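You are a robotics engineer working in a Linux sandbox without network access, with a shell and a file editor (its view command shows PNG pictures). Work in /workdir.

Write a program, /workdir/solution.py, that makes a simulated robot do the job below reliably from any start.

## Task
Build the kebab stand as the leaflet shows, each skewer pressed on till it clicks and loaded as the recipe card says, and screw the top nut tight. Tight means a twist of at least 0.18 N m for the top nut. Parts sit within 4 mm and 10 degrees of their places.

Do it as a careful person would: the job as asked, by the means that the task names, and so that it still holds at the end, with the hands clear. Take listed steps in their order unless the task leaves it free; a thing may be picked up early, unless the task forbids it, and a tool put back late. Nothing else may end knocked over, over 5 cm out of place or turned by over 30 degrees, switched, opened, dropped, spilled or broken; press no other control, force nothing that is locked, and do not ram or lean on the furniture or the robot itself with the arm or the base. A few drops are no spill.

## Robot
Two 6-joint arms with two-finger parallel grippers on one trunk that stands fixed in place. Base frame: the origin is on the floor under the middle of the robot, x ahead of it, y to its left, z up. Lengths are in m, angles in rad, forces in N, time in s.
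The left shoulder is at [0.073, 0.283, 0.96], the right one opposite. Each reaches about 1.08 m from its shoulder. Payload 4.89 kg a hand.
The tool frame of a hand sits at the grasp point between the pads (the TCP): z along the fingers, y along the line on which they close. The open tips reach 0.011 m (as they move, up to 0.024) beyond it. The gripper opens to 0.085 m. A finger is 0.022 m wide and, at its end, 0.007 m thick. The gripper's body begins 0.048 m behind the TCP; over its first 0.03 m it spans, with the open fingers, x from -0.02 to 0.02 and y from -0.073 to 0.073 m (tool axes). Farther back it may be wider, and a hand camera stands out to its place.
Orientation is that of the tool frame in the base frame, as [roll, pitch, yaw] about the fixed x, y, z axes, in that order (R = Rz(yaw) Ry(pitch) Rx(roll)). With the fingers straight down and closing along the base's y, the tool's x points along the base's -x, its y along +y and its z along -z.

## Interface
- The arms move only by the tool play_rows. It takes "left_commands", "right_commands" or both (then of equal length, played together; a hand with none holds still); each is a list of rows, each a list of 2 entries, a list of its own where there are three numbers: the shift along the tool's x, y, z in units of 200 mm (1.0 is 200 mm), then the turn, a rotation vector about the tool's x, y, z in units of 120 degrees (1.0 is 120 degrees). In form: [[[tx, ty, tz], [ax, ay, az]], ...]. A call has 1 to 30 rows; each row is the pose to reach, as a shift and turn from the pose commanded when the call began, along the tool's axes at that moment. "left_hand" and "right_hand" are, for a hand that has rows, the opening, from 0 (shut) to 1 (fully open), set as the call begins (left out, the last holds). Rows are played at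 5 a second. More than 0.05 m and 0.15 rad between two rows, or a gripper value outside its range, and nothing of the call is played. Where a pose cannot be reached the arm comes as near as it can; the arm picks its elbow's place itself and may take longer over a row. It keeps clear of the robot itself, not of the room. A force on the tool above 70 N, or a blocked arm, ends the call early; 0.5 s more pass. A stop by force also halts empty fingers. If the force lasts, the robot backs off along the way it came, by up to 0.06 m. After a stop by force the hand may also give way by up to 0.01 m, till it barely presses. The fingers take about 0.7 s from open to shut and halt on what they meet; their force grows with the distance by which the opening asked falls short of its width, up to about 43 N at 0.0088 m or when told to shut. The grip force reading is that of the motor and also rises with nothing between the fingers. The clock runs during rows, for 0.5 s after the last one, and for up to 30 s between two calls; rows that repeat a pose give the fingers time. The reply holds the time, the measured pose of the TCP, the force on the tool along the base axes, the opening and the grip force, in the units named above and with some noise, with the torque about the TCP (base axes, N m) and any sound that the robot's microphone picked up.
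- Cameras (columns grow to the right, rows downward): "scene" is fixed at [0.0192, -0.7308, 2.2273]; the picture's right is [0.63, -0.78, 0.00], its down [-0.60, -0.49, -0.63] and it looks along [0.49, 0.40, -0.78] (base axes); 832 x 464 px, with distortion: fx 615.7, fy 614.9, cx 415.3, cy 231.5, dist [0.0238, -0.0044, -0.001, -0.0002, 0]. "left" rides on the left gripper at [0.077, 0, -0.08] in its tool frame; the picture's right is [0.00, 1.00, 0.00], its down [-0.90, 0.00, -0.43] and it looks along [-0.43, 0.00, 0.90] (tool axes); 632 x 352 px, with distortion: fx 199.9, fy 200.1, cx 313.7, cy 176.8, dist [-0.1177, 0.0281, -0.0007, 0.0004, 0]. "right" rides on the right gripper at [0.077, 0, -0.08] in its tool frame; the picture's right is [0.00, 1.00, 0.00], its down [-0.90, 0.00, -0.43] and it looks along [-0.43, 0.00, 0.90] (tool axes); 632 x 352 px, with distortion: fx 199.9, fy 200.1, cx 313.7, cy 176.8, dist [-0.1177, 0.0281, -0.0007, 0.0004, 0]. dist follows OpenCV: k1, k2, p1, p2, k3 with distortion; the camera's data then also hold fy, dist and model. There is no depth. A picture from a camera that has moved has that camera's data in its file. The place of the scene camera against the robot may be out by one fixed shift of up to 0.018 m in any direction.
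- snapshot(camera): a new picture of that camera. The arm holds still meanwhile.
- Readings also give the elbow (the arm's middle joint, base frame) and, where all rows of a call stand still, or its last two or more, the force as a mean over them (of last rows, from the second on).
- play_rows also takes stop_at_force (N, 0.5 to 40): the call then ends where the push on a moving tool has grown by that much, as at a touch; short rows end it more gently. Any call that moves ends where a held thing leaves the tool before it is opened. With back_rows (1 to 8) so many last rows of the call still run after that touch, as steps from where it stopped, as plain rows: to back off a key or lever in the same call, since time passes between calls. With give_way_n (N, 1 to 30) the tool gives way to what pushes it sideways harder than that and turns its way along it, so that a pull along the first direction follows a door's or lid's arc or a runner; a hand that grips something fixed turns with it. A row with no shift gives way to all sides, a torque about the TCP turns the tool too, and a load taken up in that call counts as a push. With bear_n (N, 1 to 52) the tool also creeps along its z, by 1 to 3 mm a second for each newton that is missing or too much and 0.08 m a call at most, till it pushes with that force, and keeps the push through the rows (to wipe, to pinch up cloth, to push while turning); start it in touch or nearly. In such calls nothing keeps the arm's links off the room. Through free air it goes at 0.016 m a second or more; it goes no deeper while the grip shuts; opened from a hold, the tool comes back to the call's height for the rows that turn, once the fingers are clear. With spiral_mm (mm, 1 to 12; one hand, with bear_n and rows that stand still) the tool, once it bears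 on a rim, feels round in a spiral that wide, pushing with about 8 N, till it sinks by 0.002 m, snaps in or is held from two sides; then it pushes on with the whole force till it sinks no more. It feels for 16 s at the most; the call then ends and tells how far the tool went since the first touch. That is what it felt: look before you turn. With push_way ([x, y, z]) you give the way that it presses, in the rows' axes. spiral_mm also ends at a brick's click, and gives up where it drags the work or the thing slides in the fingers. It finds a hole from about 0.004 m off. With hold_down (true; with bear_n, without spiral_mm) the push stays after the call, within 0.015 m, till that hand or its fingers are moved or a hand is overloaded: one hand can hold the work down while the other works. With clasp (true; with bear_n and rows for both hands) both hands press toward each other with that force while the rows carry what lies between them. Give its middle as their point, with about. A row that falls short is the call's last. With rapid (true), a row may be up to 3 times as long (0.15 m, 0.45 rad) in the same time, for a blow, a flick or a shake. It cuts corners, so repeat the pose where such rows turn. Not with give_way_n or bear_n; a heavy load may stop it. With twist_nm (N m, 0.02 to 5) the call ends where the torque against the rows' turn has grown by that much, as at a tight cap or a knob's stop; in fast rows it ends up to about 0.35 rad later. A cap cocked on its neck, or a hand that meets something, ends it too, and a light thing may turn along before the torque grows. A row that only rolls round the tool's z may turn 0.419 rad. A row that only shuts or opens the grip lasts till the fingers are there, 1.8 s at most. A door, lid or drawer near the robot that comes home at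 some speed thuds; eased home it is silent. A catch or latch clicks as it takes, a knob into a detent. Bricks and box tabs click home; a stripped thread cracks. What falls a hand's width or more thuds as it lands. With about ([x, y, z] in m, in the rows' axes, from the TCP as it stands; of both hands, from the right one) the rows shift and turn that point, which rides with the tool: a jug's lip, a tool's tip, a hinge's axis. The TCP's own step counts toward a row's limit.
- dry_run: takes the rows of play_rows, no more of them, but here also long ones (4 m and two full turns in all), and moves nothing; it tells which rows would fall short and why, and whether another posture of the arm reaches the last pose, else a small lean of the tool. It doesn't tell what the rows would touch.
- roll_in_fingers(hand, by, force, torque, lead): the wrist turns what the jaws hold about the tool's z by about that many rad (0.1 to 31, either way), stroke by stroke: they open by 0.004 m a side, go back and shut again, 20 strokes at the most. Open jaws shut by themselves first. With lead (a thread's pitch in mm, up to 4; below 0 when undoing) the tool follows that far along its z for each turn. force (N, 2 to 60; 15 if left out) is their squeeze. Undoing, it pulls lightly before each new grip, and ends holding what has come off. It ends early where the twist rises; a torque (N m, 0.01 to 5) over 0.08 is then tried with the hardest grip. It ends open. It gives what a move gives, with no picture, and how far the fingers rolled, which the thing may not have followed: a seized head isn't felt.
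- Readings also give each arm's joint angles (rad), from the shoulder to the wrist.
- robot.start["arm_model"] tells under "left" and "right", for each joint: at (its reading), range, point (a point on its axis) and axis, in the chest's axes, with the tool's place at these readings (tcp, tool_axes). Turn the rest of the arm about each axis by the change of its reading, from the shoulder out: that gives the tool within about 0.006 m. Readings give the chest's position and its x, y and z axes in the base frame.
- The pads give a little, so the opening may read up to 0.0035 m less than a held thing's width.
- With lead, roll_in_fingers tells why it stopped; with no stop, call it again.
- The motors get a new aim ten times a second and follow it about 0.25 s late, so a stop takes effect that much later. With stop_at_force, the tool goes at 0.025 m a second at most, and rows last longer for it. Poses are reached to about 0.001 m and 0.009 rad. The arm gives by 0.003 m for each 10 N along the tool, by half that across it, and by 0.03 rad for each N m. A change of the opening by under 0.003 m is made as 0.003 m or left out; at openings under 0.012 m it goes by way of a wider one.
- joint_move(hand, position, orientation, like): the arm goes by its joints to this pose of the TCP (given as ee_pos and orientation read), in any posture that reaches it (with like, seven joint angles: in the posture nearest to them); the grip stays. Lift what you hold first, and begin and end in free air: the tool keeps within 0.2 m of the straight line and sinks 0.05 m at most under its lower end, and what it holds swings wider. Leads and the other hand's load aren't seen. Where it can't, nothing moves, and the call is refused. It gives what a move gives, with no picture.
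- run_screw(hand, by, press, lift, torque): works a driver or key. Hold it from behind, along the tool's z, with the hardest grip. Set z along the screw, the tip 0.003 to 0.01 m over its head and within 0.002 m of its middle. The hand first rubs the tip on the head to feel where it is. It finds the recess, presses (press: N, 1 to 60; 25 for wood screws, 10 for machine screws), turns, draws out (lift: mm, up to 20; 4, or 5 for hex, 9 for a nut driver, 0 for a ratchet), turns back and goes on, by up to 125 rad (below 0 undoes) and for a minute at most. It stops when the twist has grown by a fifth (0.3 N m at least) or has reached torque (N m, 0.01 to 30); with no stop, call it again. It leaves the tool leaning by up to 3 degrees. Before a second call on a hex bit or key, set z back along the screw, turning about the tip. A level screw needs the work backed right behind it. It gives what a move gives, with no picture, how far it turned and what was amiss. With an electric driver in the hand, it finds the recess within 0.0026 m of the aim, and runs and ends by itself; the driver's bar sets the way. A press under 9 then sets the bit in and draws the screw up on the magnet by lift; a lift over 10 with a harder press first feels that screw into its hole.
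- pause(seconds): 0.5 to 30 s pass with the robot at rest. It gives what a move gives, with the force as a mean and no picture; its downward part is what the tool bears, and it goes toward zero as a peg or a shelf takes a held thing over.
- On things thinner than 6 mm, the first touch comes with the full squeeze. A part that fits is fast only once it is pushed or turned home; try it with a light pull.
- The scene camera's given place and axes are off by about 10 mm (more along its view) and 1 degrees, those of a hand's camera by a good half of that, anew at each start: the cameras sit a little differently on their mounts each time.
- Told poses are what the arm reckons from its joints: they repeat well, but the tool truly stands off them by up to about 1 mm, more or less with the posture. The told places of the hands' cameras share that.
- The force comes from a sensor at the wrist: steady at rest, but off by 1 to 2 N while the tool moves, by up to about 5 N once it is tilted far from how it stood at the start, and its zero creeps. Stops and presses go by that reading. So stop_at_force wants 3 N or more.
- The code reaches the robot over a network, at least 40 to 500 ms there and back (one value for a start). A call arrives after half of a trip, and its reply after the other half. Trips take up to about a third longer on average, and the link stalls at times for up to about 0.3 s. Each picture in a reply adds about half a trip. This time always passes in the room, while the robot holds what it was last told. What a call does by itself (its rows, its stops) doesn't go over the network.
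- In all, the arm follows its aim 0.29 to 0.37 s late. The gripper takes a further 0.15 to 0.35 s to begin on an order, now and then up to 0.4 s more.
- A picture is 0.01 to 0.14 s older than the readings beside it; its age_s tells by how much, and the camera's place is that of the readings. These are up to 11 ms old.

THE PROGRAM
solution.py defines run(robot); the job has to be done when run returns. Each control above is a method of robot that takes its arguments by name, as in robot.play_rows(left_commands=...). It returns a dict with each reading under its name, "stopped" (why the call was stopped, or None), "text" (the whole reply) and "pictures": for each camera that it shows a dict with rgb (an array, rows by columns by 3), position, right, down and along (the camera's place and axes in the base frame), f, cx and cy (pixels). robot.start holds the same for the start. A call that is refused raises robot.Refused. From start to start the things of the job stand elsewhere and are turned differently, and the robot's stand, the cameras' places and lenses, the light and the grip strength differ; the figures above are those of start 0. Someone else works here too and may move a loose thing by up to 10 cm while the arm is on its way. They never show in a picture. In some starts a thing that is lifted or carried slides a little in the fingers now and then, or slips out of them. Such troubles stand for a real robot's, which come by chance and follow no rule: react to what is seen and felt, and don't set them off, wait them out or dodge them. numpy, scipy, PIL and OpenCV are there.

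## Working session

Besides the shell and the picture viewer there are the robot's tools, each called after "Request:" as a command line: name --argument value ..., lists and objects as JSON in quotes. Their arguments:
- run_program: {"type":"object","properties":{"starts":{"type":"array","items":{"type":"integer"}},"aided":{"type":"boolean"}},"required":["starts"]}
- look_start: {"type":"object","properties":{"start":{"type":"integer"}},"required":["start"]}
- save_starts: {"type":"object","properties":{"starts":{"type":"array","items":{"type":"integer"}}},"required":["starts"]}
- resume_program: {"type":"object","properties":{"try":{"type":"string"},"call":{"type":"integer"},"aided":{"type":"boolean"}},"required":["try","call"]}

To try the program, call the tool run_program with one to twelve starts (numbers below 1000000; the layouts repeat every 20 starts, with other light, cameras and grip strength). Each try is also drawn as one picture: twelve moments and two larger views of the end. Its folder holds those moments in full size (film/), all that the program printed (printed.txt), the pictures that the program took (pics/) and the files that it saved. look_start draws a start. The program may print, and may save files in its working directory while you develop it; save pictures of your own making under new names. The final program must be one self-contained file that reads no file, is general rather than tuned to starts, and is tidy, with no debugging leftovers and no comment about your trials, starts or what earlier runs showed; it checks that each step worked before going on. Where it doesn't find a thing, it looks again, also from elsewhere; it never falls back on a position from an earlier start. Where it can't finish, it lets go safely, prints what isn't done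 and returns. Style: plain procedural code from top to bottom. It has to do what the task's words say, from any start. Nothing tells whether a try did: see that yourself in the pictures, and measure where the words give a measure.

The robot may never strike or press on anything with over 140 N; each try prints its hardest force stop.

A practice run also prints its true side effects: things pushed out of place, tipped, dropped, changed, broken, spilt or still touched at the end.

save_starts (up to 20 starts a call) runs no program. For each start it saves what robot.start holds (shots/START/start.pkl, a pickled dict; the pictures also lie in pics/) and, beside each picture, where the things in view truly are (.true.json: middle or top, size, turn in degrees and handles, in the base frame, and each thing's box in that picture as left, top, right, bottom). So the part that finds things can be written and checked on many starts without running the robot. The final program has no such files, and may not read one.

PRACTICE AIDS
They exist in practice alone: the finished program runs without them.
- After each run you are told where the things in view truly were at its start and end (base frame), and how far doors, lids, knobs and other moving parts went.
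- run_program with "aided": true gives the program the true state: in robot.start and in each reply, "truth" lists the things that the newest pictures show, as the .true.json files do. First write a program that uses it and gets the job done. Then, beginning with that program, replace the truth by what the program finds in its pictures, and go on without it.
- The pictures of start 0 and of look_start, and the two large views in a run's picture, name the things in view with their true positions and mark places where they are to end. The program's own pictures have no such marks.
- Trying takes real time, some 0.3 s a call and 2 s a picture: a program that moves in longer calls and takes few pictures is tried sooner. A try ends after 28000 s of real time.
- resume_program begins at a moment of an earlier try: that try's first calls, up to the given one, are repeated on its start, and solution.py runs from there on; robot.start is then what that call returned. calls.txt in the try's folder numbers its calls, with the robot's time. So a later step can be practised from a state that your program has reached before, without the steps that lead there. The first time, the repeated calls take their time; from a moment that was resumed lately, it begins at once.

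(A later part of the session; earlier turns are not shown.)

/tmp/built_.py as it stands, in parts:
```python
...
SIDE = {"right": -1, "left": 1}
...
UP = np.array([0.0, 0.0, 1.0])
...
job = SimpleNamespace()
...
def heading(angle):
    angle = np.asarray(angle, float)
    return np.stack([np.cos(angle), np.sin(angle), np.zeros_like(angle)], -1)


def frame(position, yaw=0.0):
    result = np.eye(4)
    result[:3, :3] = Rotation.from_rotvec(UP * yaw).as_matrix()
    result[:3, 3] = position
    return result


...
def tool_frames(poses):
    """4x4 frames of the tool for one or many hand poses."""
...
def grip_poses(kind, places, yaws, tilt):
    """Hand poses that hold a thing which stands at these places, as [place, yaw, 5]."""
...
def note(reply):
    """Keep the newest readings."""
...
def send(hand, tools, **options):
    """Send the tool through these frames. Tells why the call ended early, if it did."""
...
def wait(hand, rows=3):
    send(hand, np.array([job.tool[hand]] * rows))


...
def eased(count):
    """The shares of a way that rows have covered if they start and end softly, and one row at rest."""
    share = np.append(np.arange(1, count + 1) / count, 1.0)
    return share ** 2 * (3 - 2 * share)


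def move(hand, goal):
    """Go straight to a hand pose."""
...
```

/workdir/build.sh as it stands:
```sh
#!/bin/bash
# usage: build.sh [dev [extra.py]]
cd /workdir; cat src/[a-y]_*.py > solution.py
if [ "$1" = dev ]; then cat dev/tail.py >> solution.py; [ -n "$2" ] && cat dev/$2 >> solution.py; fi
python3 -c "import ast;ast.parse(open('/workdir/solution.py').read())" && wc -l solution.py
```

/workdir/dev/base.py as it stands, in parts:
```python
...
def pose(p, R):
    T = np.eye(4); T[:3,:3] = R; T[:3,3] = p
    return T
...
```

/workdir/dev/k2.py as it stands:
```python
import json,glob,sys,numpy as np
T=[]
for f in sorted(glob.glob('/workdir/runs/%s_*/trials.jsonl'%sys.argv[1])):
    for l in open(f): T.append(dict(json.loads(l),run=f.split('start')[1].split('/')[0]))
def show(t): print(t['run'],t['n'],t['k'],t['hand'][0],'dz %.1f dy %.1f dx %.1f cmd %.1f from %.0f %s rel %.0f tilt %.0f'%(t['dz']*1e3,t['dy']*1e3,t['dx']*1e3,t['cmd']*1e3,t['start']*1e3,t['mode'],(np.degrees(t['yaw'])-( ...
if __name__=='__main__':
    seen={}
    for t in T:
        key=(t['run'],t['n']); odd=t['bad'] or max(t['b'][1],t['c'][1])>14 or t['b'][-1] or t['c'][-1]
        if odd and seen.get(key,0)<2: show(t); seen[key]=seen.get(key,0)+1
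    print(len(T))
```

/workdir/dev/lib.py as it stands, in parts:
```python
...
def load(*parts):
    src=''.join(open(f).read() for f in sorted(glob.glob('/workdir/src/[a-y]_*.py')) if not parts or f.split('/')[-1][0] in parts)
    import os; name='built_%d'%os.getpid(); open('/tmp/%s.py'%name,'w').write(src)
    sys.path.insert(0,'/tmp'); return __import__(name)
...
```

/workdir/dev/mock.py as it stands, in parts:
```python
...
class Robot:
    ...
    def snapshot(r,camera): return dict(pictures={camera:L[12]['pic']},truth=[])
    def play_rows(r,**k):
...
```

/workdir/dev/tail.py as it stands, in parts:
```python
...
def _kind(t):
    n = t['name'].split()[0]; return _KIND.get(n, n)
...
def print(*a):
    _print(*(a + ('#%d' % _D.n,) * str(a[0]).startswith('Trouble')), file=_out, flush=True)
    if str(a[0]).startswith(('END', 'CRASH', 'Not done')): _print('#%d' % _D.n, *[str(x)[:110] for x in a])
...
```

```bash
cd /workdir/dev && python3 - <<'E'
import sys; sys.argv=['k2','041']
from k2 import *
import collections
G=collections.defaultdict(list)
for t in T: G[t['run'],t['n']].append(t)
R=[]
for key,ts in G.items():
    for t in ts:
        if not t['t0'] or not t['t']: continue
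        odd=t['c'][1]<0.6 or t['b'][0]>0.04 or t['b'][1]>14
        R.append(((np.degrees(t['yaw'])-t['t0']['yaw'])%180,odd,(t['t']['yaw']-t['t0']['yaw']+180)%360-180,t['c'][0]*1e3+t['c'][1]/4.2,t['dy']*1e3,t['dx']*1e3,t['dz']*1e3,t['cmd']*1e3,t['start']*1e3,np.linalg.norm(np.subtract(t['t']['centre'],t['t0']['centre']))*1e3,t['c'][4]-t['a'][4]))
        if t['c'][1]<0.6 or t['c'][0]>0.04: break
R=np.array(R); np.set_printoptions(suppress=True,precision=1,linewidth=200)
print(len(R)); print(R[R[:,1]>0])
ok=R[R[:,1]==0]
for per in (180,90,60,45,36,30,25.71,22.5,20,18,15):
    z=np.exp(2j*np.pi*R[:,0]/per); zo=z[R[:,1]==0]
    print(per,'odd conc %.2f'%abs(z[R[:,1]>0].mean()-z.mean()),'width amp %.2f'%(2*abs(((ok[:,3]-ok[:,3].mean())*zo).mean())),'turn amp %.2f'%(2*abs((ok[:,2]*zo).mean())))
print(np.percentile(abs(ok[:,2]),[50,90,99]),ok[:,3].mean(),ok[:,3].std())
E
```

```text
329
[[125.    1.    0.   35.6  -1.5  -1.7  -0.9  35.5  46.    1.    0. ]
 [114.    1.    0.   38.8   0.1   0.    5.8  35.5  54.    0.    0.2]
 [119.2   1.    0.   35.1  -0.1   1.6  -0.5  35.5  62.    0.    0.1]
 [ 47.1   1.    0.   43.5  -0.3   1.8   0.9  34.   54.    0.   -0.1]
 [ 80.9   1.    2.   37.3  -1.2  -1.8   6.8  35.5  46.    1.4   0.5]
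 [ 68.2   1.   -1.   35.6   0.9  -1.7   5.2  35.5  62.    1.   -0.1]
 [167.    1.   -1.   36.8   1.3  -0.6   1.   37.   62.    1.    0.3]
 [ 28.1   1.    0.   46.8   0.5  -0.2   7.   37.   54.    1.    0.4]
 [ 84.2   1.    2.   34.   -0.5  -1.    1.3  34.   62.    1.    0. ]
 [ 11.1   1.    0.   34.4   0.8   1.    3.7  34.   46.    0.   -0.5]
 [ 24.9   1.    1.   36.6  -0.4  -1.6  -1.   37.   62.    1.   -0.2]
 [ 75.3   1.   -1.   36.3  -0.8   1.2   3.2  37.   46.    1.    0.4]
 [ 20.8   1.    1.   35.8  -0.9  -0.6   1.7  35.5  54.    1.    0.2]
 [102.9   1.    1.   37.8   1.4   0.4   1.6  37.   62.    2.    0. ]
 [110.5   1.    3.   36.8  -1.4   1.4   5.6  37.   54.    2.    0.2]
 [168.    1.    0.   38.    0.7  -0.8   2.1  37.   62.    0.    0.8]
 [110.3   1.    0.   37.1   0.5   0.3  -1.2  37.   62.    0.   -0.3]
 [ 29.5   1.    0.   37.8  -1.4  -0.8  -1.4  37.   46.    2.    0.1]
 [127.5   1.    0.   37.2  -0.9   1.1  -1.2  37.   46.    2.2   0.5]
 [ 84.4   1.    1.   37.2   0.5   0.7   6.3  37.   54.    0.   -0.3]
 [ 48.9   1.   -1.   35.2   0.2  -0.3  -1.4  35.5  46.    0.    0.3]
 [ 77.5   1.   -1.   37.7  -0.2   1.    3.8  37.   54.    0.   -0.5]
 [ 50.5   1.    0.   36.5  -1.4  -2.   -1.8  35.5  54.    1.   -0.3]]
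180 odd conc 0.01 width amp 0.04 turn amp 0.08
90 odd conc 0.39 width amp 0.09 turn amp 0.04
60 odd conc 0.02 width amp 0.09 turn amp 0.09
45 odd conc 0.36 width amp 0.08 turn amp 0.09
36 odd conc 0.29 width amp 0.03 turn amp 0.10
30 odd conc 0.46 width amp 0.06 turn amp 0.17
25.71 odd conc 0.29 width amp 0.15 turn amp 0.18
22.5 odd conc 0.16 width amp 0.32 turn amp 0.64
20 odd conc 0.28 width amp 0.12 turn amp 0.12
18 odd conc 0.14 width amp 0.13 turn amp 0.15
15 odd conc 0.13 width amp 0.07 turn amp 0.02
[0. 1. 2.] 38.53395580454404 0.49483697538839927
```

```bash
cd /workdir && cat > dev/x6.py <<'E'
def _tomato(hand, place):
    tr = job.robot.snapshot(camera=hand).get('truth') or []
    tr = [t for t in tr if _kind(t) == 'tomato' and np.linalg.norm(np.subtract(t['centre'][:2], place[:2])) < 0.03]
    return tr[0] if tr else None
def _line(r, hand, t0): return '%.2f w%.1f F%.1f (%.1f %.1f %.1f)' % (r['clock'] - t0, r[hand + '_gripper_width'] * 1e3, r[hand + '_gripper_force'], *r[hand + '_wrist_force'])
def _run(robot):
    job.robot, job.held, job.clicked = robot, None, False
    job.tool, job.pose, job.width = {}, {}, {}; note(robot.start)
    hand = min(SIDE, key=lambda h: job.pose[h][2]); raw = robot.robot; t = _tomato(hand, job.pose[hand])
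    for k in range(12):
        aim = grip_poses('tomato', [[*t['centre'][:2], t['foot_top_z'][0] + 0.008]], [job.pose[hand][3]], job.pose[hand][4])[0, 0]
        send(hand, job.tool[hand][None], **{hand + '_hand': 1.0})
        send(hand, tool_frames(job.pose[hand] + np.outer(eased(2), aim - job.pose[hand])))
        t0 = job.reply['clock']
        r = raw.play_rows(**{hand + '_commands': [[[0, 0, 0.04], [0, 0, 0]]], hand + '_hand': 0.0355 / 0.085})
        ims = [raw.snapshot(camera=hand)['pictures'][hand]['rgb'][150:290, 234:394] for i in range(14)]
        print('CLOSE', _line(r, hand, t0)); np.save('seq%02d.npy' % k, np.array(ims))
        note(r); wait(hand); print('final', _line(job.reply, hand, t0))
        if job.reply[hand + '_gripper_force'] < 0.6: break
def _verdict(robot): return ''
E
./build.sh dev x6.py
```

```text
1934 solution.py
```

Request:
resume_program --try "041_start1045" --call 47 --aided true

```text
start 1045: the program ran to its end; ended at 137 s after 37 calls; force stops 0; side effects: kebab tomato3 broken; picture: runs/044_start1045/film.png
truly, at the start (base frame, m): kebab stand middle [0.84, -0.05, 0.826], turned -90.0 degrees; corn wheel middle [0.851, 0.111, 0.757], turned -7.0 degrees; onion round middle [0.982, -0.03, 0.748], turned -92.0 degrees; courgette round middle [1.03, 0.152, 0.749], turned 87.0 degrees; tomato chunk middle [0.935, 0.153, 0.759], turned 71.0 degrees; courgette round middle [0.694, 0.354, 0.757], turned 56.0 degrees; tomato chunk middle [0.795, 0.391, 0.759], turned 76.0 degrees; corn wheel middle [0.685, 0.263, 0.76], turned 87.0 degrees; onion round middle [0.681, 0.06, 0.748], turned 88.0 degrees; onion round middle [0.874, 0.36, 0.756], turned -43.0 degrees; courgette round middle [0.871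, 0.225, 0.757], turned 123.0 degrees; tomato chunk middle [0.703, 0.139, 0.759], turned -36.0 degrees; corn wheel middle [0.991, 0.472, 0.753], turned 92.0 degrees; three-armed holder middle [0.851, -0.275, 0.749], turned 104.0 degrees; butter cup middle [0.809, -0.444, 0.751], turned -95.0 degrees; upright skewer middle [0.715, -0.234, 0.811], turned -91.0 degrees
truly, at the end (base frame, m): kebab stand middle [0.84, -0.05, 0.826], turned -90.0 degrees; corn wheel middle [0.851, 0.111, 0.757], turned -7.0 degrees; onion round middle [0.982, -0.03, 0.748], turned -92.0 degrees; courgette round middle [1.03, 0.152, 0.749], turned 87.0 degrees; tomato chunk middle [0.935, 0.153, 0.759], turned 71.0 degrees; courgette round middle [0.694, 0.354, 0.757], turned 56.0 degrees; tomato chunk middle [0.795, 0.391, 0.759], turned 76.0 degrees; corn wheel middle [0.685, 0.263, 0.76], turned 87.0 degrees; onion round middle [0.681, 0.06, 0.748], turned 88.0 degrees; onion round middle [0.874, 0.36, 0.756], turned -43.0 degrees; courgette round middle [0.871, 0.225, 0.757], turned 123.0 degrees; tomato chunk middle [0.703, 0.138, 0.759], turned -37.0 degrees; corn wheel middle [0.991, 0.472, 0.753], turned 92.0 degrees; three-armed holder middle [0.851, -0.275, 0.749], turned 104.0 degrees; butter cup middle [0.809, -0.444, 0.751], turned -95.0 degrees; upright skewer middle [0.715, -0.234, 0.811], turned -91.0 degrees
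#7 END real 29
```

```bash
cd /workdir && grep -E "CLOSE|final|CRASH|Error" runs/044_start1045/log.txt
```

```text
CLOSE 1.50 w37.1 F5.9 (0.1 0.9 1.3)
final 5.60 w37.1 F6.1 (0.1 0.7 1.4)
CLOSE 1.50 w36.5 F19.2 (0.0 0.0 1.2)
final 4.70 w35.5 F0.0 (0.8 0.5 0.3)
```

```bash
cd /workdir && tail -17 runs/044_start1045/calls.txt | tr '\n' ';'; python3 - <<'E'
import numpy as np
from PIL import Image
a=np.load('/workdir/runs/044_start1045/seq01.npy'); b=np.load('/workdir/runs/044_start1045/seq00.npy')
ims=[b[0]]+list(a)
W=Image.new('RGB',(5*320,3*280))
for i,im in enumerate(ims): W.paste(Image.fromarray(im).resize((320,280),Image.LANCZOS),(i%5*320,i//5*280))
W.save('/tmp/a.png')
E
```

```text
68 131.9 s play_rows;69 133.4 s play_rows;70 133.5 s snapshot;71 133.7 s snapshot;72 133.9 s snapshot;73 134.1 s snapshot;74 134.2 s snapshot;75 134.4 s snapshot;76 134.6 s snapshot;77 134.8 s snapshot;78 135.0 s snapshot;79 135.2 s snapshot;80 135.4 s snapshot;81 135.6 s snapshot;82 135.8 s snapshot;83 135.9 s snapshot;84 136.6 s play_rows;
```

View /tmp/a.png

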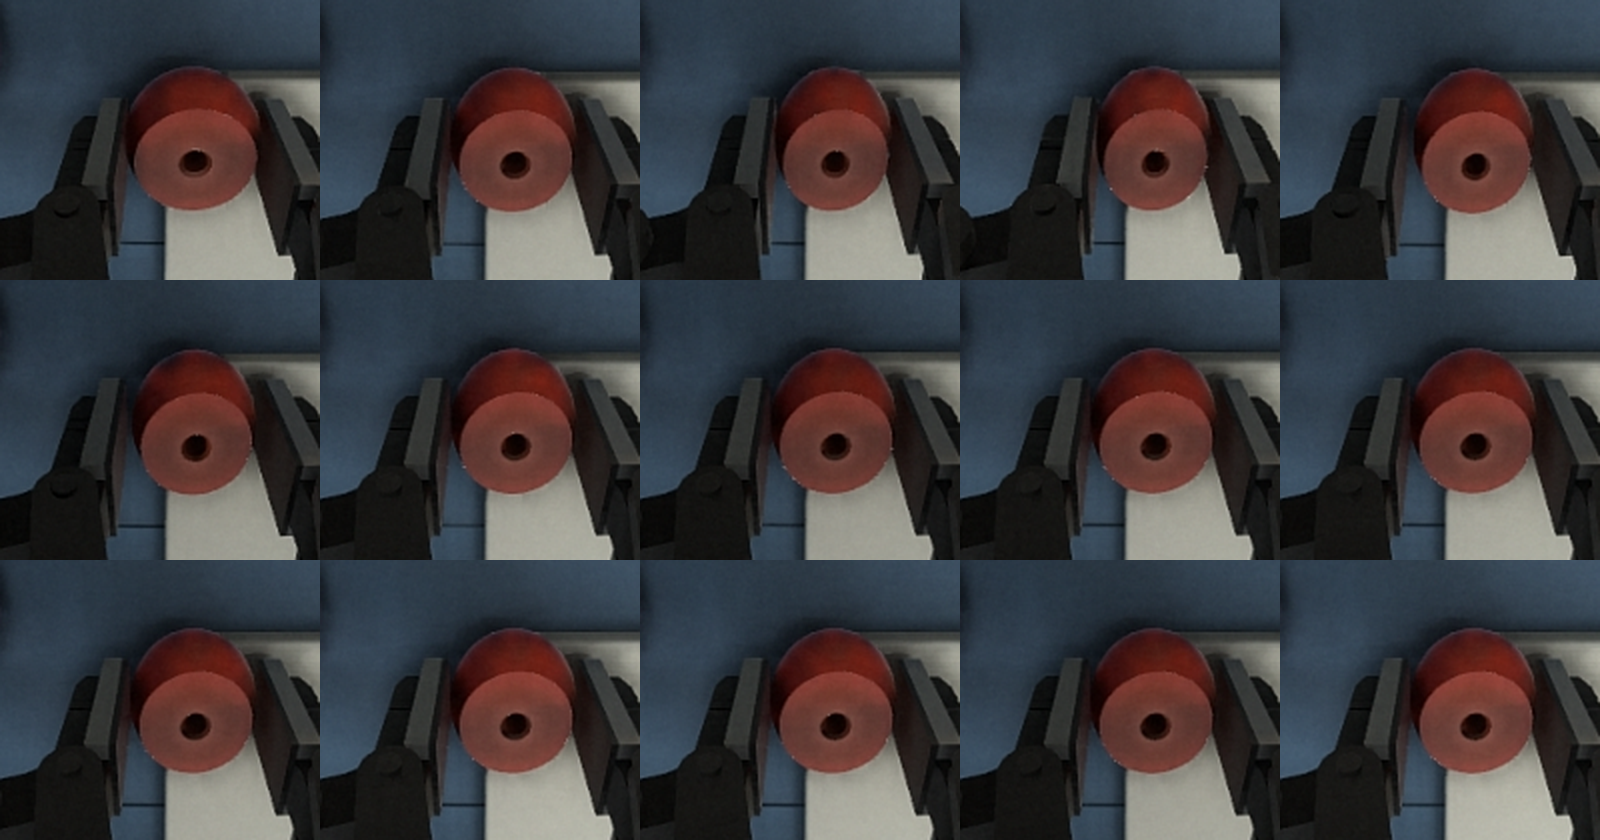

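```bash
cd /workdir && grep -A5 "#183 " runs/014_start10/log.txt | cut -c1-220; sed -n '/^18[0-8] /p' runs/014_start10/calls.txt | tr '\n' ';'; echo; sed -n '/^45[3-7] /p' runs/014_start0/calls.txt | tr '\n' ';'; cd dev; python3 - <<'E'
import sys; sys.argv=['k2','041']
from k2 import *
import collections
G=collections.defaultdict(list)
for t in T: G[t['run'],t['n']].append(t)
print()
for key,ts in G.items():
    trip=np.median([t['c'][8]-t['b'][8]-1.1 for t in ts])
    for t in ts:
        odd=t['c'][1]<0.6 or t['b'][0]>0.04 or t['b'][1]>14
        ex=t['b'][8]-t['a'][8]-trip-0.5-0.2*{'one':1,'rows':2,'rise':4}[t['mode']]
        if odd or ex>0.85: print(key,t['k'],t['mode'],'%.0f->%.1f'%(t['start']*1e3,t['cmd']*1e3),'extra %.1f'%ex,'b@%.1f %.1f/%.1f %s'%(t['b'][8]-t['a'][8]-trip,t['b'][0]*1e3,t['b'][1],t['b'][-1][-12:]),'c@%.1f %.1f/%.1f %s'%(t['c'][8]-t['a'][8]-trip,t['c'][0]*1e3,t['c'][1],t['c'][-1][-12:]),'w0 %.1f'%(t['c'][0]*1e3+t['c'][1]/4.2),'ODD'*odd)
        if t['c'][1]<0.6 or t['c'][0]>0.04: break
E
```

```text
  #183 t394 l hand=0.447 [0.8669 0.3458 0.7766] F [0.6, 0.0, 0.3] Tz -0.01 w 0.0392 13.1  
  #184 measure courgette q0.66 moved [-1.3  1.1  0. ] 0.0 err [-1.1  0.4 -0.5] tilt 0
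  #185 t396 l  [0.8666 0.3457 0.7947] F [0.2, 0.1, -0.2] Tz -0.03 w 0.0396 3.4 STOP  the held thing left the tool; the com 
Trouble: the courgette slipped out of the left hand.
#185 real 374 BACK_OFF 
  #186 t397 l hand=0.631 [0.8667 0.3459 0.7944] F [0.4, 0.0, 0.0] Tz -0.03 w 0.0544 0.0  
180 387.8 s play_rows;181 391.2 s play_rows;182 392.6 s play_rows;183 394.2 s play_rows;184 394.5 s snapshot;185 395.8 s play_rows;186 397.4 s play_rows;187 399.4 s play_rows;188 401.3 s play_rows;
453 1052.5 s play_rows;454 1055.9 s play_rows;455 1058.5 s play_rows;456 1058.8 s snapshot;457 1061.0 s play_rows;
('1005', 0) 1 rows 46->35.5 extra 1.2 b@2.1 36.4/4.2 left hand):  c@3.4 36.4/3.9  w0 37.3 
('1005', 0) 8 rise 46->35.5 extra 0.6 b@1.9 35.6/0.0 left hand):  c@3.2 35.6/0.0  w0 35.6 ODD
('1005', 1) 1 one 54->34.0 extra 1.2 b@1.9 36.9/11.9  c@3.3 36.9/11.4  w0 39.6 
('1005', 1) 2 rise 54->35.5 extra 0.9 b@2.2 38.0/16.5 left hand):  c@3.5 37.2/6.6  w0 38.8 ODD
('1005', 1) 4 rise 62->35.5 extra 0.7 b@2.0 44.7/0.1 left hand):  c@3.4 35.1/0.0  w0 35.1 ODD
('1005', 2) 0 rows 54->34.0 extra 1.1 b@2.0 42.4/1.6 right hand): c@3.7 43.2/1.4 right hand): w0 43.5 ODD
('1008', 0) 9 rise 46->35.5 extra 0.7 b@2.0 44.5/2.1 left hand):  c@3.4 36.8/2.2  w0 37.3 ODD
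('1008', 0) 25 rise 62->35.5 extra 1.7 b@3.0 35.2/0.0 left hand):  c@4.4 35.5/0.5  w0 35.6 ODD
('1008', 1) 0 one 54->34.0 extra 1.1 b@1.8 36.5/8.9  c@3.2 36.5/8.6  w0 38.5 
('1008', 1) 11 one 54->34.0 extra 1.3 b@2.0 36.8/8.2  c@3.4 36.8/7.6  w0 38.6 
('1008', 1) 13 one 62->37.0 extra 1.7 b@2.4 32.0/16.8 right hand): c@3.8 36.8/0.0  w0 36.8 ODD
('1008', 2) 1 one 54->37.0 extra 0.4 b@1.1 36.5/24.3  c@1.9 46.7/0.5 left hand):  w0 46.8 ODD
('1017', 1) 1 rise 62->34.0 extra 0.8 b@2.1 41.2/1.3 left hand):  c@3.4 34.0/0.0  w0 34.0 ODD
('1017', 2) 1 one 46->34.0 extra 1.0 b@1.7 35.6/7.2  c@3.1 35.6/7.4  w0 37.4 
('1017', 2) 2 rows 46->34.0 extra 1.1 b@2.0 34.4/0.1 left hand):  c@3.4 34.4/0.1  w0 34.4 ODD
('1044', 0) 16 one 62->37.0 extra 1.4 b@2.1 36.6/0.0 left hand):  c@3.5 36.6/0.0  w0 36.6 ODD
('1044', 1) 6 rise 46->37.0 extra 1.0 b@2.3 38.5/3.5  c@3.7 38.5/3.0  w0 39.2 
('1044', 1) 16 one 46->37.0 extra 1.3 b@2.0 33.7/21.7  c@2.7 36.3/0.2 left hand):  w0 36.3 ODD
('1044', 2) 10 rise 54->37.0 extra 1.0 b@2.3 38.1/3.4  c@3.6 38.1/3.8  w0 39.0 
('1044', 2) 12 rise 54->35.5 extra 1.0 b@2.3 37.4/5.9  c@3.6 37.4/6.1  w0 38.9 
('1044', 2) 14 one 46->35.5 extra 1.4 b@2.1 37.4/5.8  c@3.4 37.4/5.3  w0 38.7 
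('1044', 2) 16 one 54->37.0 extra 1.0 b@1.7 38.1/3.7  c@3.1 38.1/3.6  w0 39.0 
('1044', 2) 20 rows 54->37.0 extra 1.2 b@2.1 38.5/2.8  c@3.5 38.5/3.1  w0 39.2 
('1045', 0) 1 rows 54->35.5 extra 1.1 b@2.0 35.8/0.0 right hand): c@3.3 35.8/0.1  w0 35.8 ODD
('1045', 1) 0 rise 62->37.0 extra 0.7 b@2.0 37.8/0.2 left hand):  c@3.3 37.8/0.0  w0 37.8 ODD
('1045', 2) 1 rows 54->37.0 extra 0.3 b@1.2 36.8/0.3  c@2.5 36.8/0.0  w0 36.8 ODD
('1050', 0) 2 one 62->37.0 extra 0.6 b@1.3 33.9/25.1  c@2.2 38.0/0.0 left hand):  w0 38.0 ODD
('1050', 1) 3 rows 54->34.0 extra 1.0 b@1.9 36.5/9.6  c@3.1 36.5/9.8  w0 38.8 
('1050', 1) 5 rows 54->34.0 extra 1.0 b@1.9 36.5/9.7  c@3.2 36.5/9.6  w0 38.8 
('1050', 1) 23 rows 62->37.0 extra 1.2 b@2.1 37.1/0.1 left hand):  c@3.4 37.1/0.1  w0 37.1 ODD
('1050', 2) 0 rows 62->34.0 extra 1.0 b@1.9 36.5/11.2  c@3.2 36.5/11.6  w0 39.3 
('1050', 2) 4 rows 54->35.5 extra 1.3 b@2.2 36.8/2.6 left hand):  c@3.5 36.8/2.7  w0 37.4 
('1050', 2) 7 rows 62->34.0 extra 1.2 b@2.1 36.0/9.0  c@3.4 36.0/8.9  w0 38.1 
('1050', 2) 11 rows 46->37.0 extra 0.2 b@1.1 37.7/0.7  c@2.4 37.7/0.5  w0 37.8 ODD
('14', 0) 17 one 46->37.0 extra 1.2 b@1.9 38.0/2.0  c@3.4 38.0/2.8  w0 38.7 
('14', 0) 34 one 46->37.0 extra 1.1 b@1.8 37.2/0.0 left hand):  c@3.3 37.2/0.1  w0 37.2 ODD
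('14', 1) 22 rows 54->37.0 extra 1.1 b@2.0 37.2/0.1 left hand):  c@3.5 37.2/0.1  w0 37.2 ODD
('14', 2) 33 rise 62->37.0 extra 1.2 b@2.5 38.0/3.4 right hand): c@4.0 38.0/3.1  w0 38.7 
('9', 0) 0 one 62->37.0 extra 1.5 b@2.2 38.0/4.7 right hand): c@3.5 37.6/3.1  w0 38.3 
('9', 0) 3 rise 46->34.0 extra 1.1 b@2.4 36.9/8.9  c@3.7 36.9/8.5  w0 38.9 
('9', 0) 13 one 62->34.0 extra 1.3 b@2.0 36.4/8.3  c@3.3 36.4/8.6  w0 38.4 
('9', 0) 21 rows 46->35.5 extra 1.4 b@2.3 35.2/0.1  c@2.9 35.2/0.1 right hand): w0 35.2 ODD
('9', 1) 8 rise 54->37.0 extra 0.4 b@1.7 37.6/0.9  c@3.0 37.6/0.3  w0 37.7 ODD
('9', 2) 4 rows 46->37.0 extra 1.0 b@1.9 38.0/3.1  c@3.4 38.0/3.2  w0 38.8 
('9', 2) 6 rows 62->35.5 extra 1.5 b@2.4 37.2/5.3  c@3.7 37.2/5.2  w0 38.4 
('9', 2) 9 one 54->35.5 extra 1.2 b@1.9 45.2/0.0 left hand):  c@3.3 36.4/0.3  w0 36.5 ODD
```

```bash
cd /workdir && cat > dev/x6.py <<'E'
_rng = np.random.default_rng()
def _tomato(hand, place):
    tr = job.robot.snapshot(camera=hand).get('truth') or []
    tr = [t for t in tr if _kind(t) == 'tomato' and np.linalg.norm(np.subtract(t['centre'][:2], place[:2])) < 0.03]
    return tr[0] if tr else None
def _op(hand, mm, rows=1, **kw):
    t0 = job.reply['clock']; send(hand, np.array([job.tool[hand]] * rows), **({hand + '_hand': mm / 85} if mm else {}), **kw); r = job.reply
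    return '%s: %.1fs %.1f/%.1f%s' % (mm, r['clock'] - t0, r[hand + '_gripper_width'] * 1e3, r[hand + '_gripper_force'], ' LEFT' * bool(r['stopped']))
def _touch(hand):
    s = []
    for mm in np.arange(39.6, 36, -0.4).round(1):
        s.append(_op(hand, mm))
        if job.reply[hand + '_gripper_force'] > 0.6: break
        _op(hand, 43.5)
    return s[-3:] + [_op(hand, 0, 3), _op(hand, 34.5), _op(hand, 0, 3)]
def _run(robot):
    job.robot, job.held, job.clicked = robot, None, False
    job.tool, job.pose, job.width = {}, {}, {}; note(robot.start)
    hand = min(SIDE, key=lambda h: job.pose[h][2]); t = _tomato(hand, job.pose[hand]); yaw = job.pose[hand][3]
    for k in range(14):
        aim = grip_poses('tomato', [[*t['centre'][:2], t['foot_top_z'][0]]], [yaw + _rng.uniform(-0.3, 0.3)], job.pose[hand][4])[0, 0]
        _op(hand, 54)
        send(hand, tool_frames(job.pose[hand] + np.outer(eased(6), aim - job.pose[hand])))
        print('TRIAL', ' | '.join(_touch(hand)))
        if job.reply[hand + '_gripper_force'] < 0.6: break
    _op(hand, 54)
def _verdict(robot): return ''
E
./build.sh dev x6.py
```

```text
1941 solution.py
```

Request:
resume_program --try "041_start1045" --call 47 --aided true

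```text
start 1045: the program ran to its end; ended at 159 s after 30 calls; force stops 0; side effects: kebab tomato3 broken; picture: runs/045_start1045/film.png
truly, at the start (base frame, m): kebab stand middle [0.84, -0.05, 0.826], turned -90.0 degrees; corn wheel middle [0.851, 0.111, 0.757], turned -7.0 degrees; onion round middle [0.982, -0.03, 0.748], turned -92.0 degrees; courgette round middle [1.03, 0.152, 0.749], turned 87.0 degrees; tomato chunk middle [0.935, 0.153, 0.759], turned 71.0 degrees; courgette round middle [0.694, 0.354, 0.757], turned 56.0 degrees; tomato chunk middle [0.795, 0.391, 0.759], turned 76.0 degrees; corn wheel middle [0.685, 0.263, 0.76], turned 87.0 degrees; onion round middle [0.681, 0.06, 0.748], turned 88.0 degrees; onion round middle [0.874, 0.36, 0.756], turned -43.0 degrees; courgette round middle [0.871, 0.225, 0.757], turned 123.0 degrees; tomato chunk middle [0.703, 0.139, 0.759], turned -36.0 degrees; corn wheel middle [0.991, 0.472, 0.753], turned 92.0 degrees; three-armed holder middle [0.851, -0.275, 0.749], turned 104.0 degrees; butter cup middle [0.809, -0.444, 0.751], turned -95.0 degrees; upright skewer middle [0.715, -0.234, 0.811], turned -91.0 degrees
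truly, at the end (base frame, m): kebab stand middle [0.84, -0.05, 0.826], turned -90.0 degrees; corn wheel middle [0.851, 0.111, 0.757], turned -7.0 degrees; onion round middle [0.982, -0.03, 0.748], turned -92.0 degrees; courgette round middle [1.03, 0.152, 0.749], turned 87.0 degrees; tomato chunk middle [0.935, 0.153, 0.759], turned 71.0 degrees; courgette round middle [0.694, 0.354, 0.757], turned 56.0 degrees; tomato chunk middle [0.795, 0.391, 0.759], turned 76.0 degrees; corn wheel middle [0.685, 0.263, 0.76], turned 87.0 degrees; onion round middle [0.681, 0.06, 0.748], turned 88.0 degrees; onion round middle [0.874, 0.36, 0.756], turned -43.0 degrees; courgette round middle [0.871, 0.225, 0.757], turned 123.0 degrees; tomato chunk middle [0.703, 0.139, 0.759], turned -36.0 degrees; corn wheel middle [0.991, 0.472, 0.753], turned 92.0 degrees; three-armed holder middle [0.851, -0.275, 0.749], turned 104.0 degrees; butter cup middle [0.809, -0.444, 0.751], turned -95.0 degrees; upright skewer middle [0.715, -0.234, 0.811], turned -91.0 degrees
#30 END real 45
```

```bash
cd /workdir && grep -E "TRIAL|CRASH|Error" runs/045_start1045/log.txt
```

```text
TRIAL 39.2: 1.5s 39.7/0.6 | 38.8: 1.2s 39.7/0.1 | 38.4: 1.1s 38.7/1.7 | 0: 1.3s 38.7/1.3 | 34.5: 1.9s 35.8/6.8 | 0: 1.3s 35.8/6.7
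TRIAL 38.4: 1.1s 38.4/0.1 | 38.0: 1.3s 38.4/0.0 | 37.6: 1.3s 38.1/1.2 | 0: 1.3s 38.1/0.6 | 34.5: 2.1s 36.5/0.0 | 0: 0.6s 34.9/0.1 LEFT
```

```bash
cd /workdir && grep -B4 "^Trouble" runs/014_start0/log.txt | cut -c1-190 | head -40; ls runs | grep -E "^0(1[4-9]|2[0-6])" | tr '\n' ' '; for r in 020 026 034 038 040; do echo; echo $r takes $(cat runs/${r}_*/log.txt | grep -cE "TAKE (tom|cou|oni|cor)"); cat runs/${r}_*/log.txt | grep -E "^Trouble.*(slipped|shifted|slid)" | sed 's/ #.*//; s/left\|right//' | sort | uniq -c; done; grep -n "GRIP = " -A7 src_020/c_plan.py
```

```text
#105 real 230 FIT_ON ('skewer', 1)
#105 real 231 TAKE skewer [ 0.724 -0.279  0.745] right tilt 10 yaw 40 -> 30 stand rel 0.750 cost 0.9
  #107 t254 r hand=0.224 [ 0.7222 -0.2794  0.9115] F [0.2, 0.9, 0.0] Tz 0.0 w 0.0187 0.0  
  #108 measure skewer q0.22 moved [-3.6 -8.5  0. ] 0.0 err [ 31.1 125.2  -0. ] tilt 0
Trouble: the skewer is no longer where it was.
--
#207 real 443 FIT_ON ('corn', 0)
#207 real 444 TAKE corn [0.804 0.181 0.748] right tilt -15 yaw 180 -> 160 stand rel 0.810 cost 1.3
  #211 t480 r hand=0.729 [0.799  0.1815 0.8336] F [0.2, -0.5, 0.4] Tz 0.04 w 0.0619 0.1  
  #212 measure corn q0.00 moved [-6.8  5.   0. ] 0.0 err [ 73.  -47.7   1. ] tilt 20
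Trouble: the corn is no longer where it was.
--
  #340 t784 l hand=0.447 [0.9819 0.3703 0.7779] F [-1.2, 1.1, 2.7] Tz 0.02 w 0.0394 5.5  
  #341 measure courgette q0.52 moved [ 0.  -0.4  0. ] 0.0 err [ 0.5 -0.1 -0.5] tilt 0
  #343 held courgette in take: err [ 0.6  0.2 -0. ] tilt 0
  #344 t791 l  [ 0.8085 -0.0807  0.9043] F [-1.2, 0.7, 2.1] Tz 0.0 w 0.0381 0.1 STOP  the held thing left the tool; the com thud
Trouble: the courgette slipped out of the left hand.
--
  #497 t1153 l hand=0.435 [1.0106 0.2451 0.7774] F [-2.1, 1.0, 2.4] Tz 0.03 w 0.0384 3.2  
  #498 measure tomato q0.85 moved [-0.4  0.3  0. ] 0.0 err [ 0.4 -0.4  0. ] tilt 0
  #500 held tomato in take: err [ 0.1 -0.6  0.4] tilt 0
  #501 t1160 l  [ 0.8249 -0.0937  0.8996] F [-1.6, 0.9, 2.2] Tz 0.01 w 0.0371 0.0 STOP  the held thing left the tool; the com thud
Trouble: the tomato slipped out of the left hand.
--
  #593 t1384 l hand=0.435 [0.9891 0.1224 0.7782] F [-1.4, 1.7, 2.9] Tz -0.07 w 0.0381 3.6  
  #594 measure tomato q0.69 moved [-0.4 -1.5  0. ] 0.0 err [ 0.7 -1.   0. ] tilt 1
  #596 held tomato in take: err [ 0.8 -1.2  0.2] tilt 1
  #597 t1390 l  [ 0.7208 -0.2152  0.9131] F [-1.3, 1.7, 1.6] Tz -0.06 w 0.0371 0.1 STOP  the held thing left the tool; the com thud
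Trouble: the tomato slipped out of the left hand.
--
  #763 t1758 r stop=4 [ 0.7312 -0.3093  0.9048] F [-0.7, -1.0, -0.3] Tz 0.01 w 0.052 16.8 STOP  the force on the tool changed by as m 
  #764 t1759 r hand=0.8 [ 0.7311 -0.3093  0.9048] F [-0.3, -0.5, -0.3] Tz 0.01 w 0.068 0.1  
  #766 measure stand q0.92 moved [ 0.1 -0.1  0. ] 0.0 err [ 1.3 -0.7 -0. ] yaw -0.3 tilt 0
#766 real 1798 FIT_ON ('nut',)
Trouble: no hand can bring the nut to its place.
--
#808 real 1892 TAKE_STOCK 
   mount {'right': array([-0.0009, -0.0019,  0.0059,  0.0043,  0.0001,  0.009 ]), 'left': array([ 0.001 ,  0.0022, -0.0017,  0.0028,  0.0049,  0.0093])} 
    sta[ 0.731 -0.309] nut[ 0.805 -0.388] rac[ 0.664 -0.46 ]
#808 real 1899 FIT_ON ('nut',)
014_start0 014_start10 014_start15 014_start4 015_start10 016_start10 017_start10 018_start10 019_start10 020_start0 020_start1 020_start10 020_start15 020_start2 020_start3 020_start4 020_start5 020_start6 020_start7 020_start8 020_start9 021_start10 022_start10 023_start10 024_start10 025_start10 026_start0 026_start11 026_start12 026_start13 026_start14 026_start15 026_start2 026_start3 026_start5 026_start6 026_start8 026_start9 
020 takes 108
      1 Trouble: the corn slipped out of the  hand.
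      2 Trouble: the onion slipped out of the  hand.
      1 Trouble: the tomato slipped out of the  hand.

026 takes 163
      1 Trouble: the courgette slipped out of the  hand.
      2 Trouble: the cup slipped out of the  hand.
      1 Trouble: the holder slipped out of the  hand.
      2 Trouble: the onion slipped out of the  hand.
      3 Trouble: the skewer has slid down in the fingers.
      1 Trouble: the tomato slipped out of the  hand.

034 takes 166
      4 Trouble: the corn slipped out of the  hand.
      2 Trouble: the courgette slipped out of the  hand.
      1 Trouble: the cup slipped out of the  hand.
      1 Trouble: the holder slipped out of the  hand.
      1 Trouble: the nut slipped out of the  hand.
      3 Trouble: the onion slipped out of the  hand.
      1 Trouble: the skewer has slid down in the fingers.
      1 Trouble: the skewer slipped out of the  hand.

038 takes 16
      2 Trouble the nut slipped out of the  hand
      2 Trouble the skewer slipped out of the  hand

040 takes 179
      1 Trouble: the courgette slipped out of the  hand.
      1 Trouble: the onion slipped out of the  hand.
      4 Trouble: the skewer has slid down in the fingers.
5:GRIP = {  # height of the grip on the thing, its depth beyond the TCP, the thing's width there, opening to hold with
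6-    "skewer": (0.112, 0.0, 0.005, 0.0), "holder": (0.015, 0.015, 0.024, 0.0),
7-    "cup": (0.010, 0.015, 0.054, 0.048), "nut": (0.017, 0.015, 0.033, 0.0),
8-    "corn": (0.010, 0.015, 0.048, 0.043), "onion": (0.011, 0.015, 0.045, 0.040),
9-    "courgette": (0.011, 0.015, 0.041, 0.036), "tomato": (0.011, 0.015, 0.040, 0.0362),
10-}
11-PLAY = 0.014                                # how much wider than a thing the fingers open for it
12-HOVER = 0.055                               # how far over a grip the hand stops to look
```

```bash
cd /workdir && python3 - <<'E'
s=open('dev/x6.py').read()
s=s[:s.index('    for k in range(14):')]+'''    for mm in np.repeat([38.8, 38.4, 38.0, 37.6, 37.2], [8, 16, 24, 24, 24]):
        aim = grip_poses('tomato', [[*t['centre'][:2], t['foot_top_z'][0]]], [yaw + _rng.uniform(-0.3, 0.3)], job.pose[hand][4])[0, 0]
        _op(hand, 54)
        send(hand, tool_frames(job.pose[hand] + np.outer(eased(6), aim - job.pose[hand])))
        s = _op(hand, mm) + ' | ' + _op(hand, 0, 3); print('TRIAL', s)
        if 'LEFT' in s: break
    _op(hand, 54)
def _verdict(robot): return ''
'''
open('dev/x6.py','w').write(s)
E
./build.sh dev x6.py
```

```text
1941 solution.py
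```

Request:
resume_program --try "041_start1045" --call 47 --aided true

```text
start 1045: the program ran to its end; ended at 282 s after 106 calls; force stops 0; side effects: kebab tomato3 broken; picture: runs/046_start1045/film.png
truly, at the start (base frame, m): kebab stand middle [0.84, -0.05, 0.826], turned -90.0 degrees; corn wheel middle [0.851, 0.111, 0.757], turned -7.0 degrees; onion round middle [0.982, -0.03, 0.748], turned -92.0 degrees; courgette round middle [1.03, 0.152, 0.749], turned 87.0 degrees; tomato chunk middle [0.935, 0.153, 0.759], turned 71.0 degrees; courgette round middle [0.694, 0.354, 0.757], turned 56.0 degrees; tomato chunk middle [0.795, 0.391, 0.759], turned 76.0 degrees; corn wheel middle [0.685, 0.263, 0.76], turned 87.0 degrees; onion round middle [0.681, 0.06, 0.748], turned 88.0 degrees; onion round middle [0.874, 0.36, 0.756], turned -43.0 degrees; courgette round middle [0.871, 0.225, 0.757], turned 123.0 degrees; tomato chunk middle [0.703, 0.139, 0.759], turned -36.0 degrees; corn wheel middle [0.991, 0.472, 0.753], turned 92.0 degrees; three-armed holder middle [0.851, -0.275, 0.749], turned 104.0 degrees; butter cup middle [0.809, -0.444, 0.751], turned -95.0 degrees; upright skewer middle [0.715, -0.234, 0.811], turned -91.0 degrees
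truly, at the end (base frame, m): kebab stand middle [0.84, -0.05, 0.826], turned -90.0 degrees; corn wheel middle [0.851, 0.111, 0.757], turned -7.0 degrees; onion round middle [0.982, -0.03, 0.748], turned -92.0 degrees; courgette round middle [1.03, 0.152, 0.749], turned 87.0 degrees; tomato chunk middle [0.935, 0.153, 0.759], turned 71.0 degrees; courgette round middle [0.694, 0.354, 0.757], turned 56.0 degrees; tomato chunk middle [0.795, 0.391, 0.759], turned 76.0 degrees; corn wheel middle [0.684, 0.263, 0.759], turned 87.0 degrees; onion round middle [0.681, 0.06, 0.748], turned 88.0 degrees; onion round middle [0.874, 0.36, 0.756], turned -43.0 degrees; courgette round middle [0.871, 0.225, 0.757], turned 123.0 degrees; tomato chunk middle [0.703, 0.139, 0.759], turned -38.0 degrees; corn wheel middle [0.991, 0.472, 0.753], turned 92.0 degrees; three-armed holder middle [0.851, -0.275, 0.749], turned 104.0 degrees; butter cup middle [0.809, -0.444, 0.751], turned -95.0 degrees; upright skewer middle [0.715, -0.234, 0.811], turned -91.0 degrees
#106 END real 177
```

```bash
cd /workdir && grep -E "TRIAL|CRASH|Error" runs/046_start1045/log.txt | sed 's/TRIAL //; s/| 0: //' | paste - - - 
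```

```text
38.8: 1.3s 39.7/0.2 1.3s 39.7/1.2	38.8: 1.5s 39.0/1.5 1.4s 39.0/1.4	38.8: 1.3s 39.0/0.9 1.4s 39.0/0.9
38.8: 1.3s 39.0/0.9 1.3s 39.0/0.8	38.8: 1.5s 39.7/0.4 1.3s 39.7/0.2	38.8: 1.3s 39.7/0.8 1.3s 39.7/0.6
38.8: 1.3s 38.7/0.5 1.3s 38.7/1.2	38.8: 1.3s 39.0/1.0 1.3s 39.0/0.4	38.4: 1.3s 39.7/0.5 1.4s 39.7/1.1
38.4: 1.3s 38.7/1.7 1.3s 38.7/2.3	38.4: 1.4s 38.7/0.5 1.3s 38.7/0.6	38.4: 1.3s 39.0/0.9 1.3s 39.0/0.8
38.4: 1.4s 38.7/1.1 1.3s 38.7/1.8	38.4: 1.5s 39.0/1.4 1.4s 39.0/0.7	38.4: 1.3s 39.0/0.8 1.3s 39.0/0.6
38.4: 1.3s 38.7/1.9 1.4s 38.7/1.7	38.4: 1.5s 38.7/0.8 1.3s 38.7/0.6	38.4: 1.4s 39.0/0.5 1.3s 39.0/0.4
38.4: 1.3s 39.0/0.7 1.5s 39.0/0.7	38.4: 1.3s 38.7/0.9 1.4s 38.7/1.7	38.4: 1.5s 39.0/0.6 1.3s 39.0/1.4
38.4: 1.1s 39.0/0.6 1.3s 39.0/0.5	38.4: 1.3s 38.7/1.3 1.3s 38.7/1.6	38.4: 1.5s 39.0/0.7 1.3s 39.0/0.9
38.0: 1.3s 38.7/2.1 1.4s 38.7/1.4	38.0: 2.0s 38.1/0.1 LEFT 1.3s 38.1/0.0	
```

```bash
cd /workdir && cat > dev/x7.py <<'E'
_rng = np.random.default_rng()
def _op(hand, mm, tools=None, **kw):
    t0 = job.reply['clock']; tools = job.tool[hand][None] if tools is None else tools
    send(hand, tools, **({hand + '_hand': mm / 85} if mm else {}), **kw); r = job.reply
    return '%.0f %.1f/%.0f%s' % (10 * (r['clock'] - t0 - 0.7 - 0.2 * len(tools)), r[hand + '_gripper_width'] * 1e3, r[hand + '_gripper_force'], '!' * bool(r['stopped']))
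def _run(robot):
    job.robot, job.held, job.clicked = robot, None, False
    job.tool, job.pose, job.width = {}, {}, {}; note(robot.start)
    hand = 'left'; place = np.array([0.871, 0.225, 0.748]); yaw = 0.3; cmd = 37.7
    move(hand, np.array([*place[:2], 0.84, yaw, 0.0]))
    def go(aim): send(hand, tool_frames(job.pose[hand] + np.outer(eased(7), aim - job.pose[hand])))
    for m in ['base', 'rows', 'descend', 'rise', 'turn', 'give', 'stop', 'off', 'from85', 'from42', 'twist', 'tilt', 'high', 'base']:
        out = []
        for k in range(8):
            if k % 4 == 0:
                tr = [t for t in robot.snapshot(camera=hand)['truth'] if _kind(t) == 'courgette' and np.linalg.norm(np.subtract(t['centre'][:2], place[:2])) < 0.04]
                if tr: place[:2] = tr[0]['centre'][:2]
            y = yaw + _rng.uniform(-0.15, 0.15); side = (-1) ** k
            if m == 'off': place += side * 0.005 * heading(y + np.pi / 2)
            aim = grip_poses('courgette', [place + UP * {'descend': 0.012, 'high': 0.011}.get(m, 0)], [y], 0.4 * (m == 'tilt'))[0, 0]
            _op(hand, {'from85': 85, 'from42': 43}.get(m, 55)); go(aim); T = job.tool[hand]; s = np.arange(1, 9) / 8
            tools = {'rows': np.array([T] * 8), 'descend': np.array([frame(-0.012 * u * UP) for u in (0.33, 0.67, 1)]) @ T, 'rise': np.array([frame(0.008 * u * UP) for u in s]) @ T,
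                     'turn': T @ np.array([frame([0, 0, 0], side * 0.3 * u) for u in s])}.get(m)
            kw = {'give': dict(give_way_n=5), 'stop': dict(stop_at_force=30), 'twist': dict(twist_nm=2)}.get(m, {})
            try: a = _op(hand, cmd, tools, **kw)
            except robot.Refused as e: out.append(str(e)); break
            b = _op(hand, 0, np.array([job.tool[hand]] * 3)); out.append(a + '!' * ('!' in b))
            if m == 'rise': go(aim + [0, 0, 0.003, 0, 0])
        print('TRIAL', m, ' | '.join(out))
    _op(hand, 55)
    for by, lead in ((-0.1, -1), (0.1, -1), (-0.3, -0.5)):
        go(aim); t0 = job.reply['clock']
        try: r = robot.robot.roll_in_fingers(hand=hand, by=by, force=5, lead=lead); note(r); print('TRIAL roll', by, lead, r['clock'] - t0, r['text'][:900], job.pose[hand] - aim)
        except robot.Refused as e: print('TRIAL roll refused', e)
        _op(hand, 55)
def _verdict(robot): return ''
E
./build.sh dev x7.py
```

```text
1950 solution.py
```

Request:
resume_program --try "041_start1045" --call 62 --aided true

```text
start 1045: the program ran to its end; ended at 960 s after 495 calls; force stops 0; side effects: kebab courgette3 broken; kebab tomato3 broken; picture: runs/047_start1045/film.png
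truly, at the start (base frame, m): kebab stand middle [0.84, -0.05, 0.826], turned -90.0 degrees; corn wheel middle [0.851, 0.111, 0.757], turned -7.0 degrees; onion round middle [0.982, -0.03, 0.748], turned -92.0 degrees; courgette round middle [1.03, 0.152, 0.749], turned 87.0 degrees; tomato chunk middle [0.935, 0.153, 0.759], turned 71.0 degrees; courgette round middle [0.694, 0.354, 0.757], turned 56.0 degrees; tomato chunk middle [0.795, 0.391, 0.759], turned 76.0 degrees; corn wheel middle [0.685, 0.263, 0.76], turned 87.0 degrees; onion round middle [0.681, 0.06, 0.748], turned 88.0 degrees; onion round middle [0.874, 0.36, 0.756], turned -43.0 degrees; courgette round middle [0.871, 0.225, 0.757], turned 123.0 degrees; tomato chunk middle [0.703, 0.139, 0.759], turned -36.0 degrees; corn wheel middle [0.991, 0.472, 0.753], turned 92.0 degrees; three-armed holder middle [0.851, -0.275, 0.749], turned 104.0 degrees; butter cup middle [0.809, -0.444, 0.751], turned -95.0 degrees; upright skewer middle [0.715, -0.234, 0.811], turned -91.0 degrees
truly, at the end (base frame, m): kebab stand middle [0.84, -0.05, 0.826], turned -90.0 degrees; corn wheel middle [0.851, 0.11, 0.757], turned -7.0 degrees; onion round middle [0.982, -0.03, 0.748], turned -92.0 degrees; courgette round middle [1.03, 0.152, 0.749], turned 87.0 degrees; tomato chunk middle [0.935, 0.153, 0.759], turned 71.0 degrees; courgette round middle [0.694, 0.354, 0.757], turned 56.0 degrees; tomato chunk middle [0.795, 0.391, 0.759], turned 76.0 degrees; corn wheel middle [0.683, 0.263, 0.759], turned 87.0 degrees; onion round middle [0.681, 0.06, 0.748], turned 88.0 degrees; onion round middle [0.874, 0.36, 0.756], turned -43.0 degrees; courgette round middle [0.869, 0.222, 0.757], turned 138.0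 degrees; tomato chunk middle [0.703, 0.137, 0.759], turned -36.0 degrees; corn wheel middle [0.991, 0.472, 0.753], turned 92.0 degrees; three-armed holder middle [0.851, -0.275, 0.749], turned 104.0 degrees; butter cup middle [0.809, -0.444, 0.751], turned -95.0 degrees; upright skewer middle [0.715, -0.234, 0.811], turned -91.0 degrees
#492 END real 878
```

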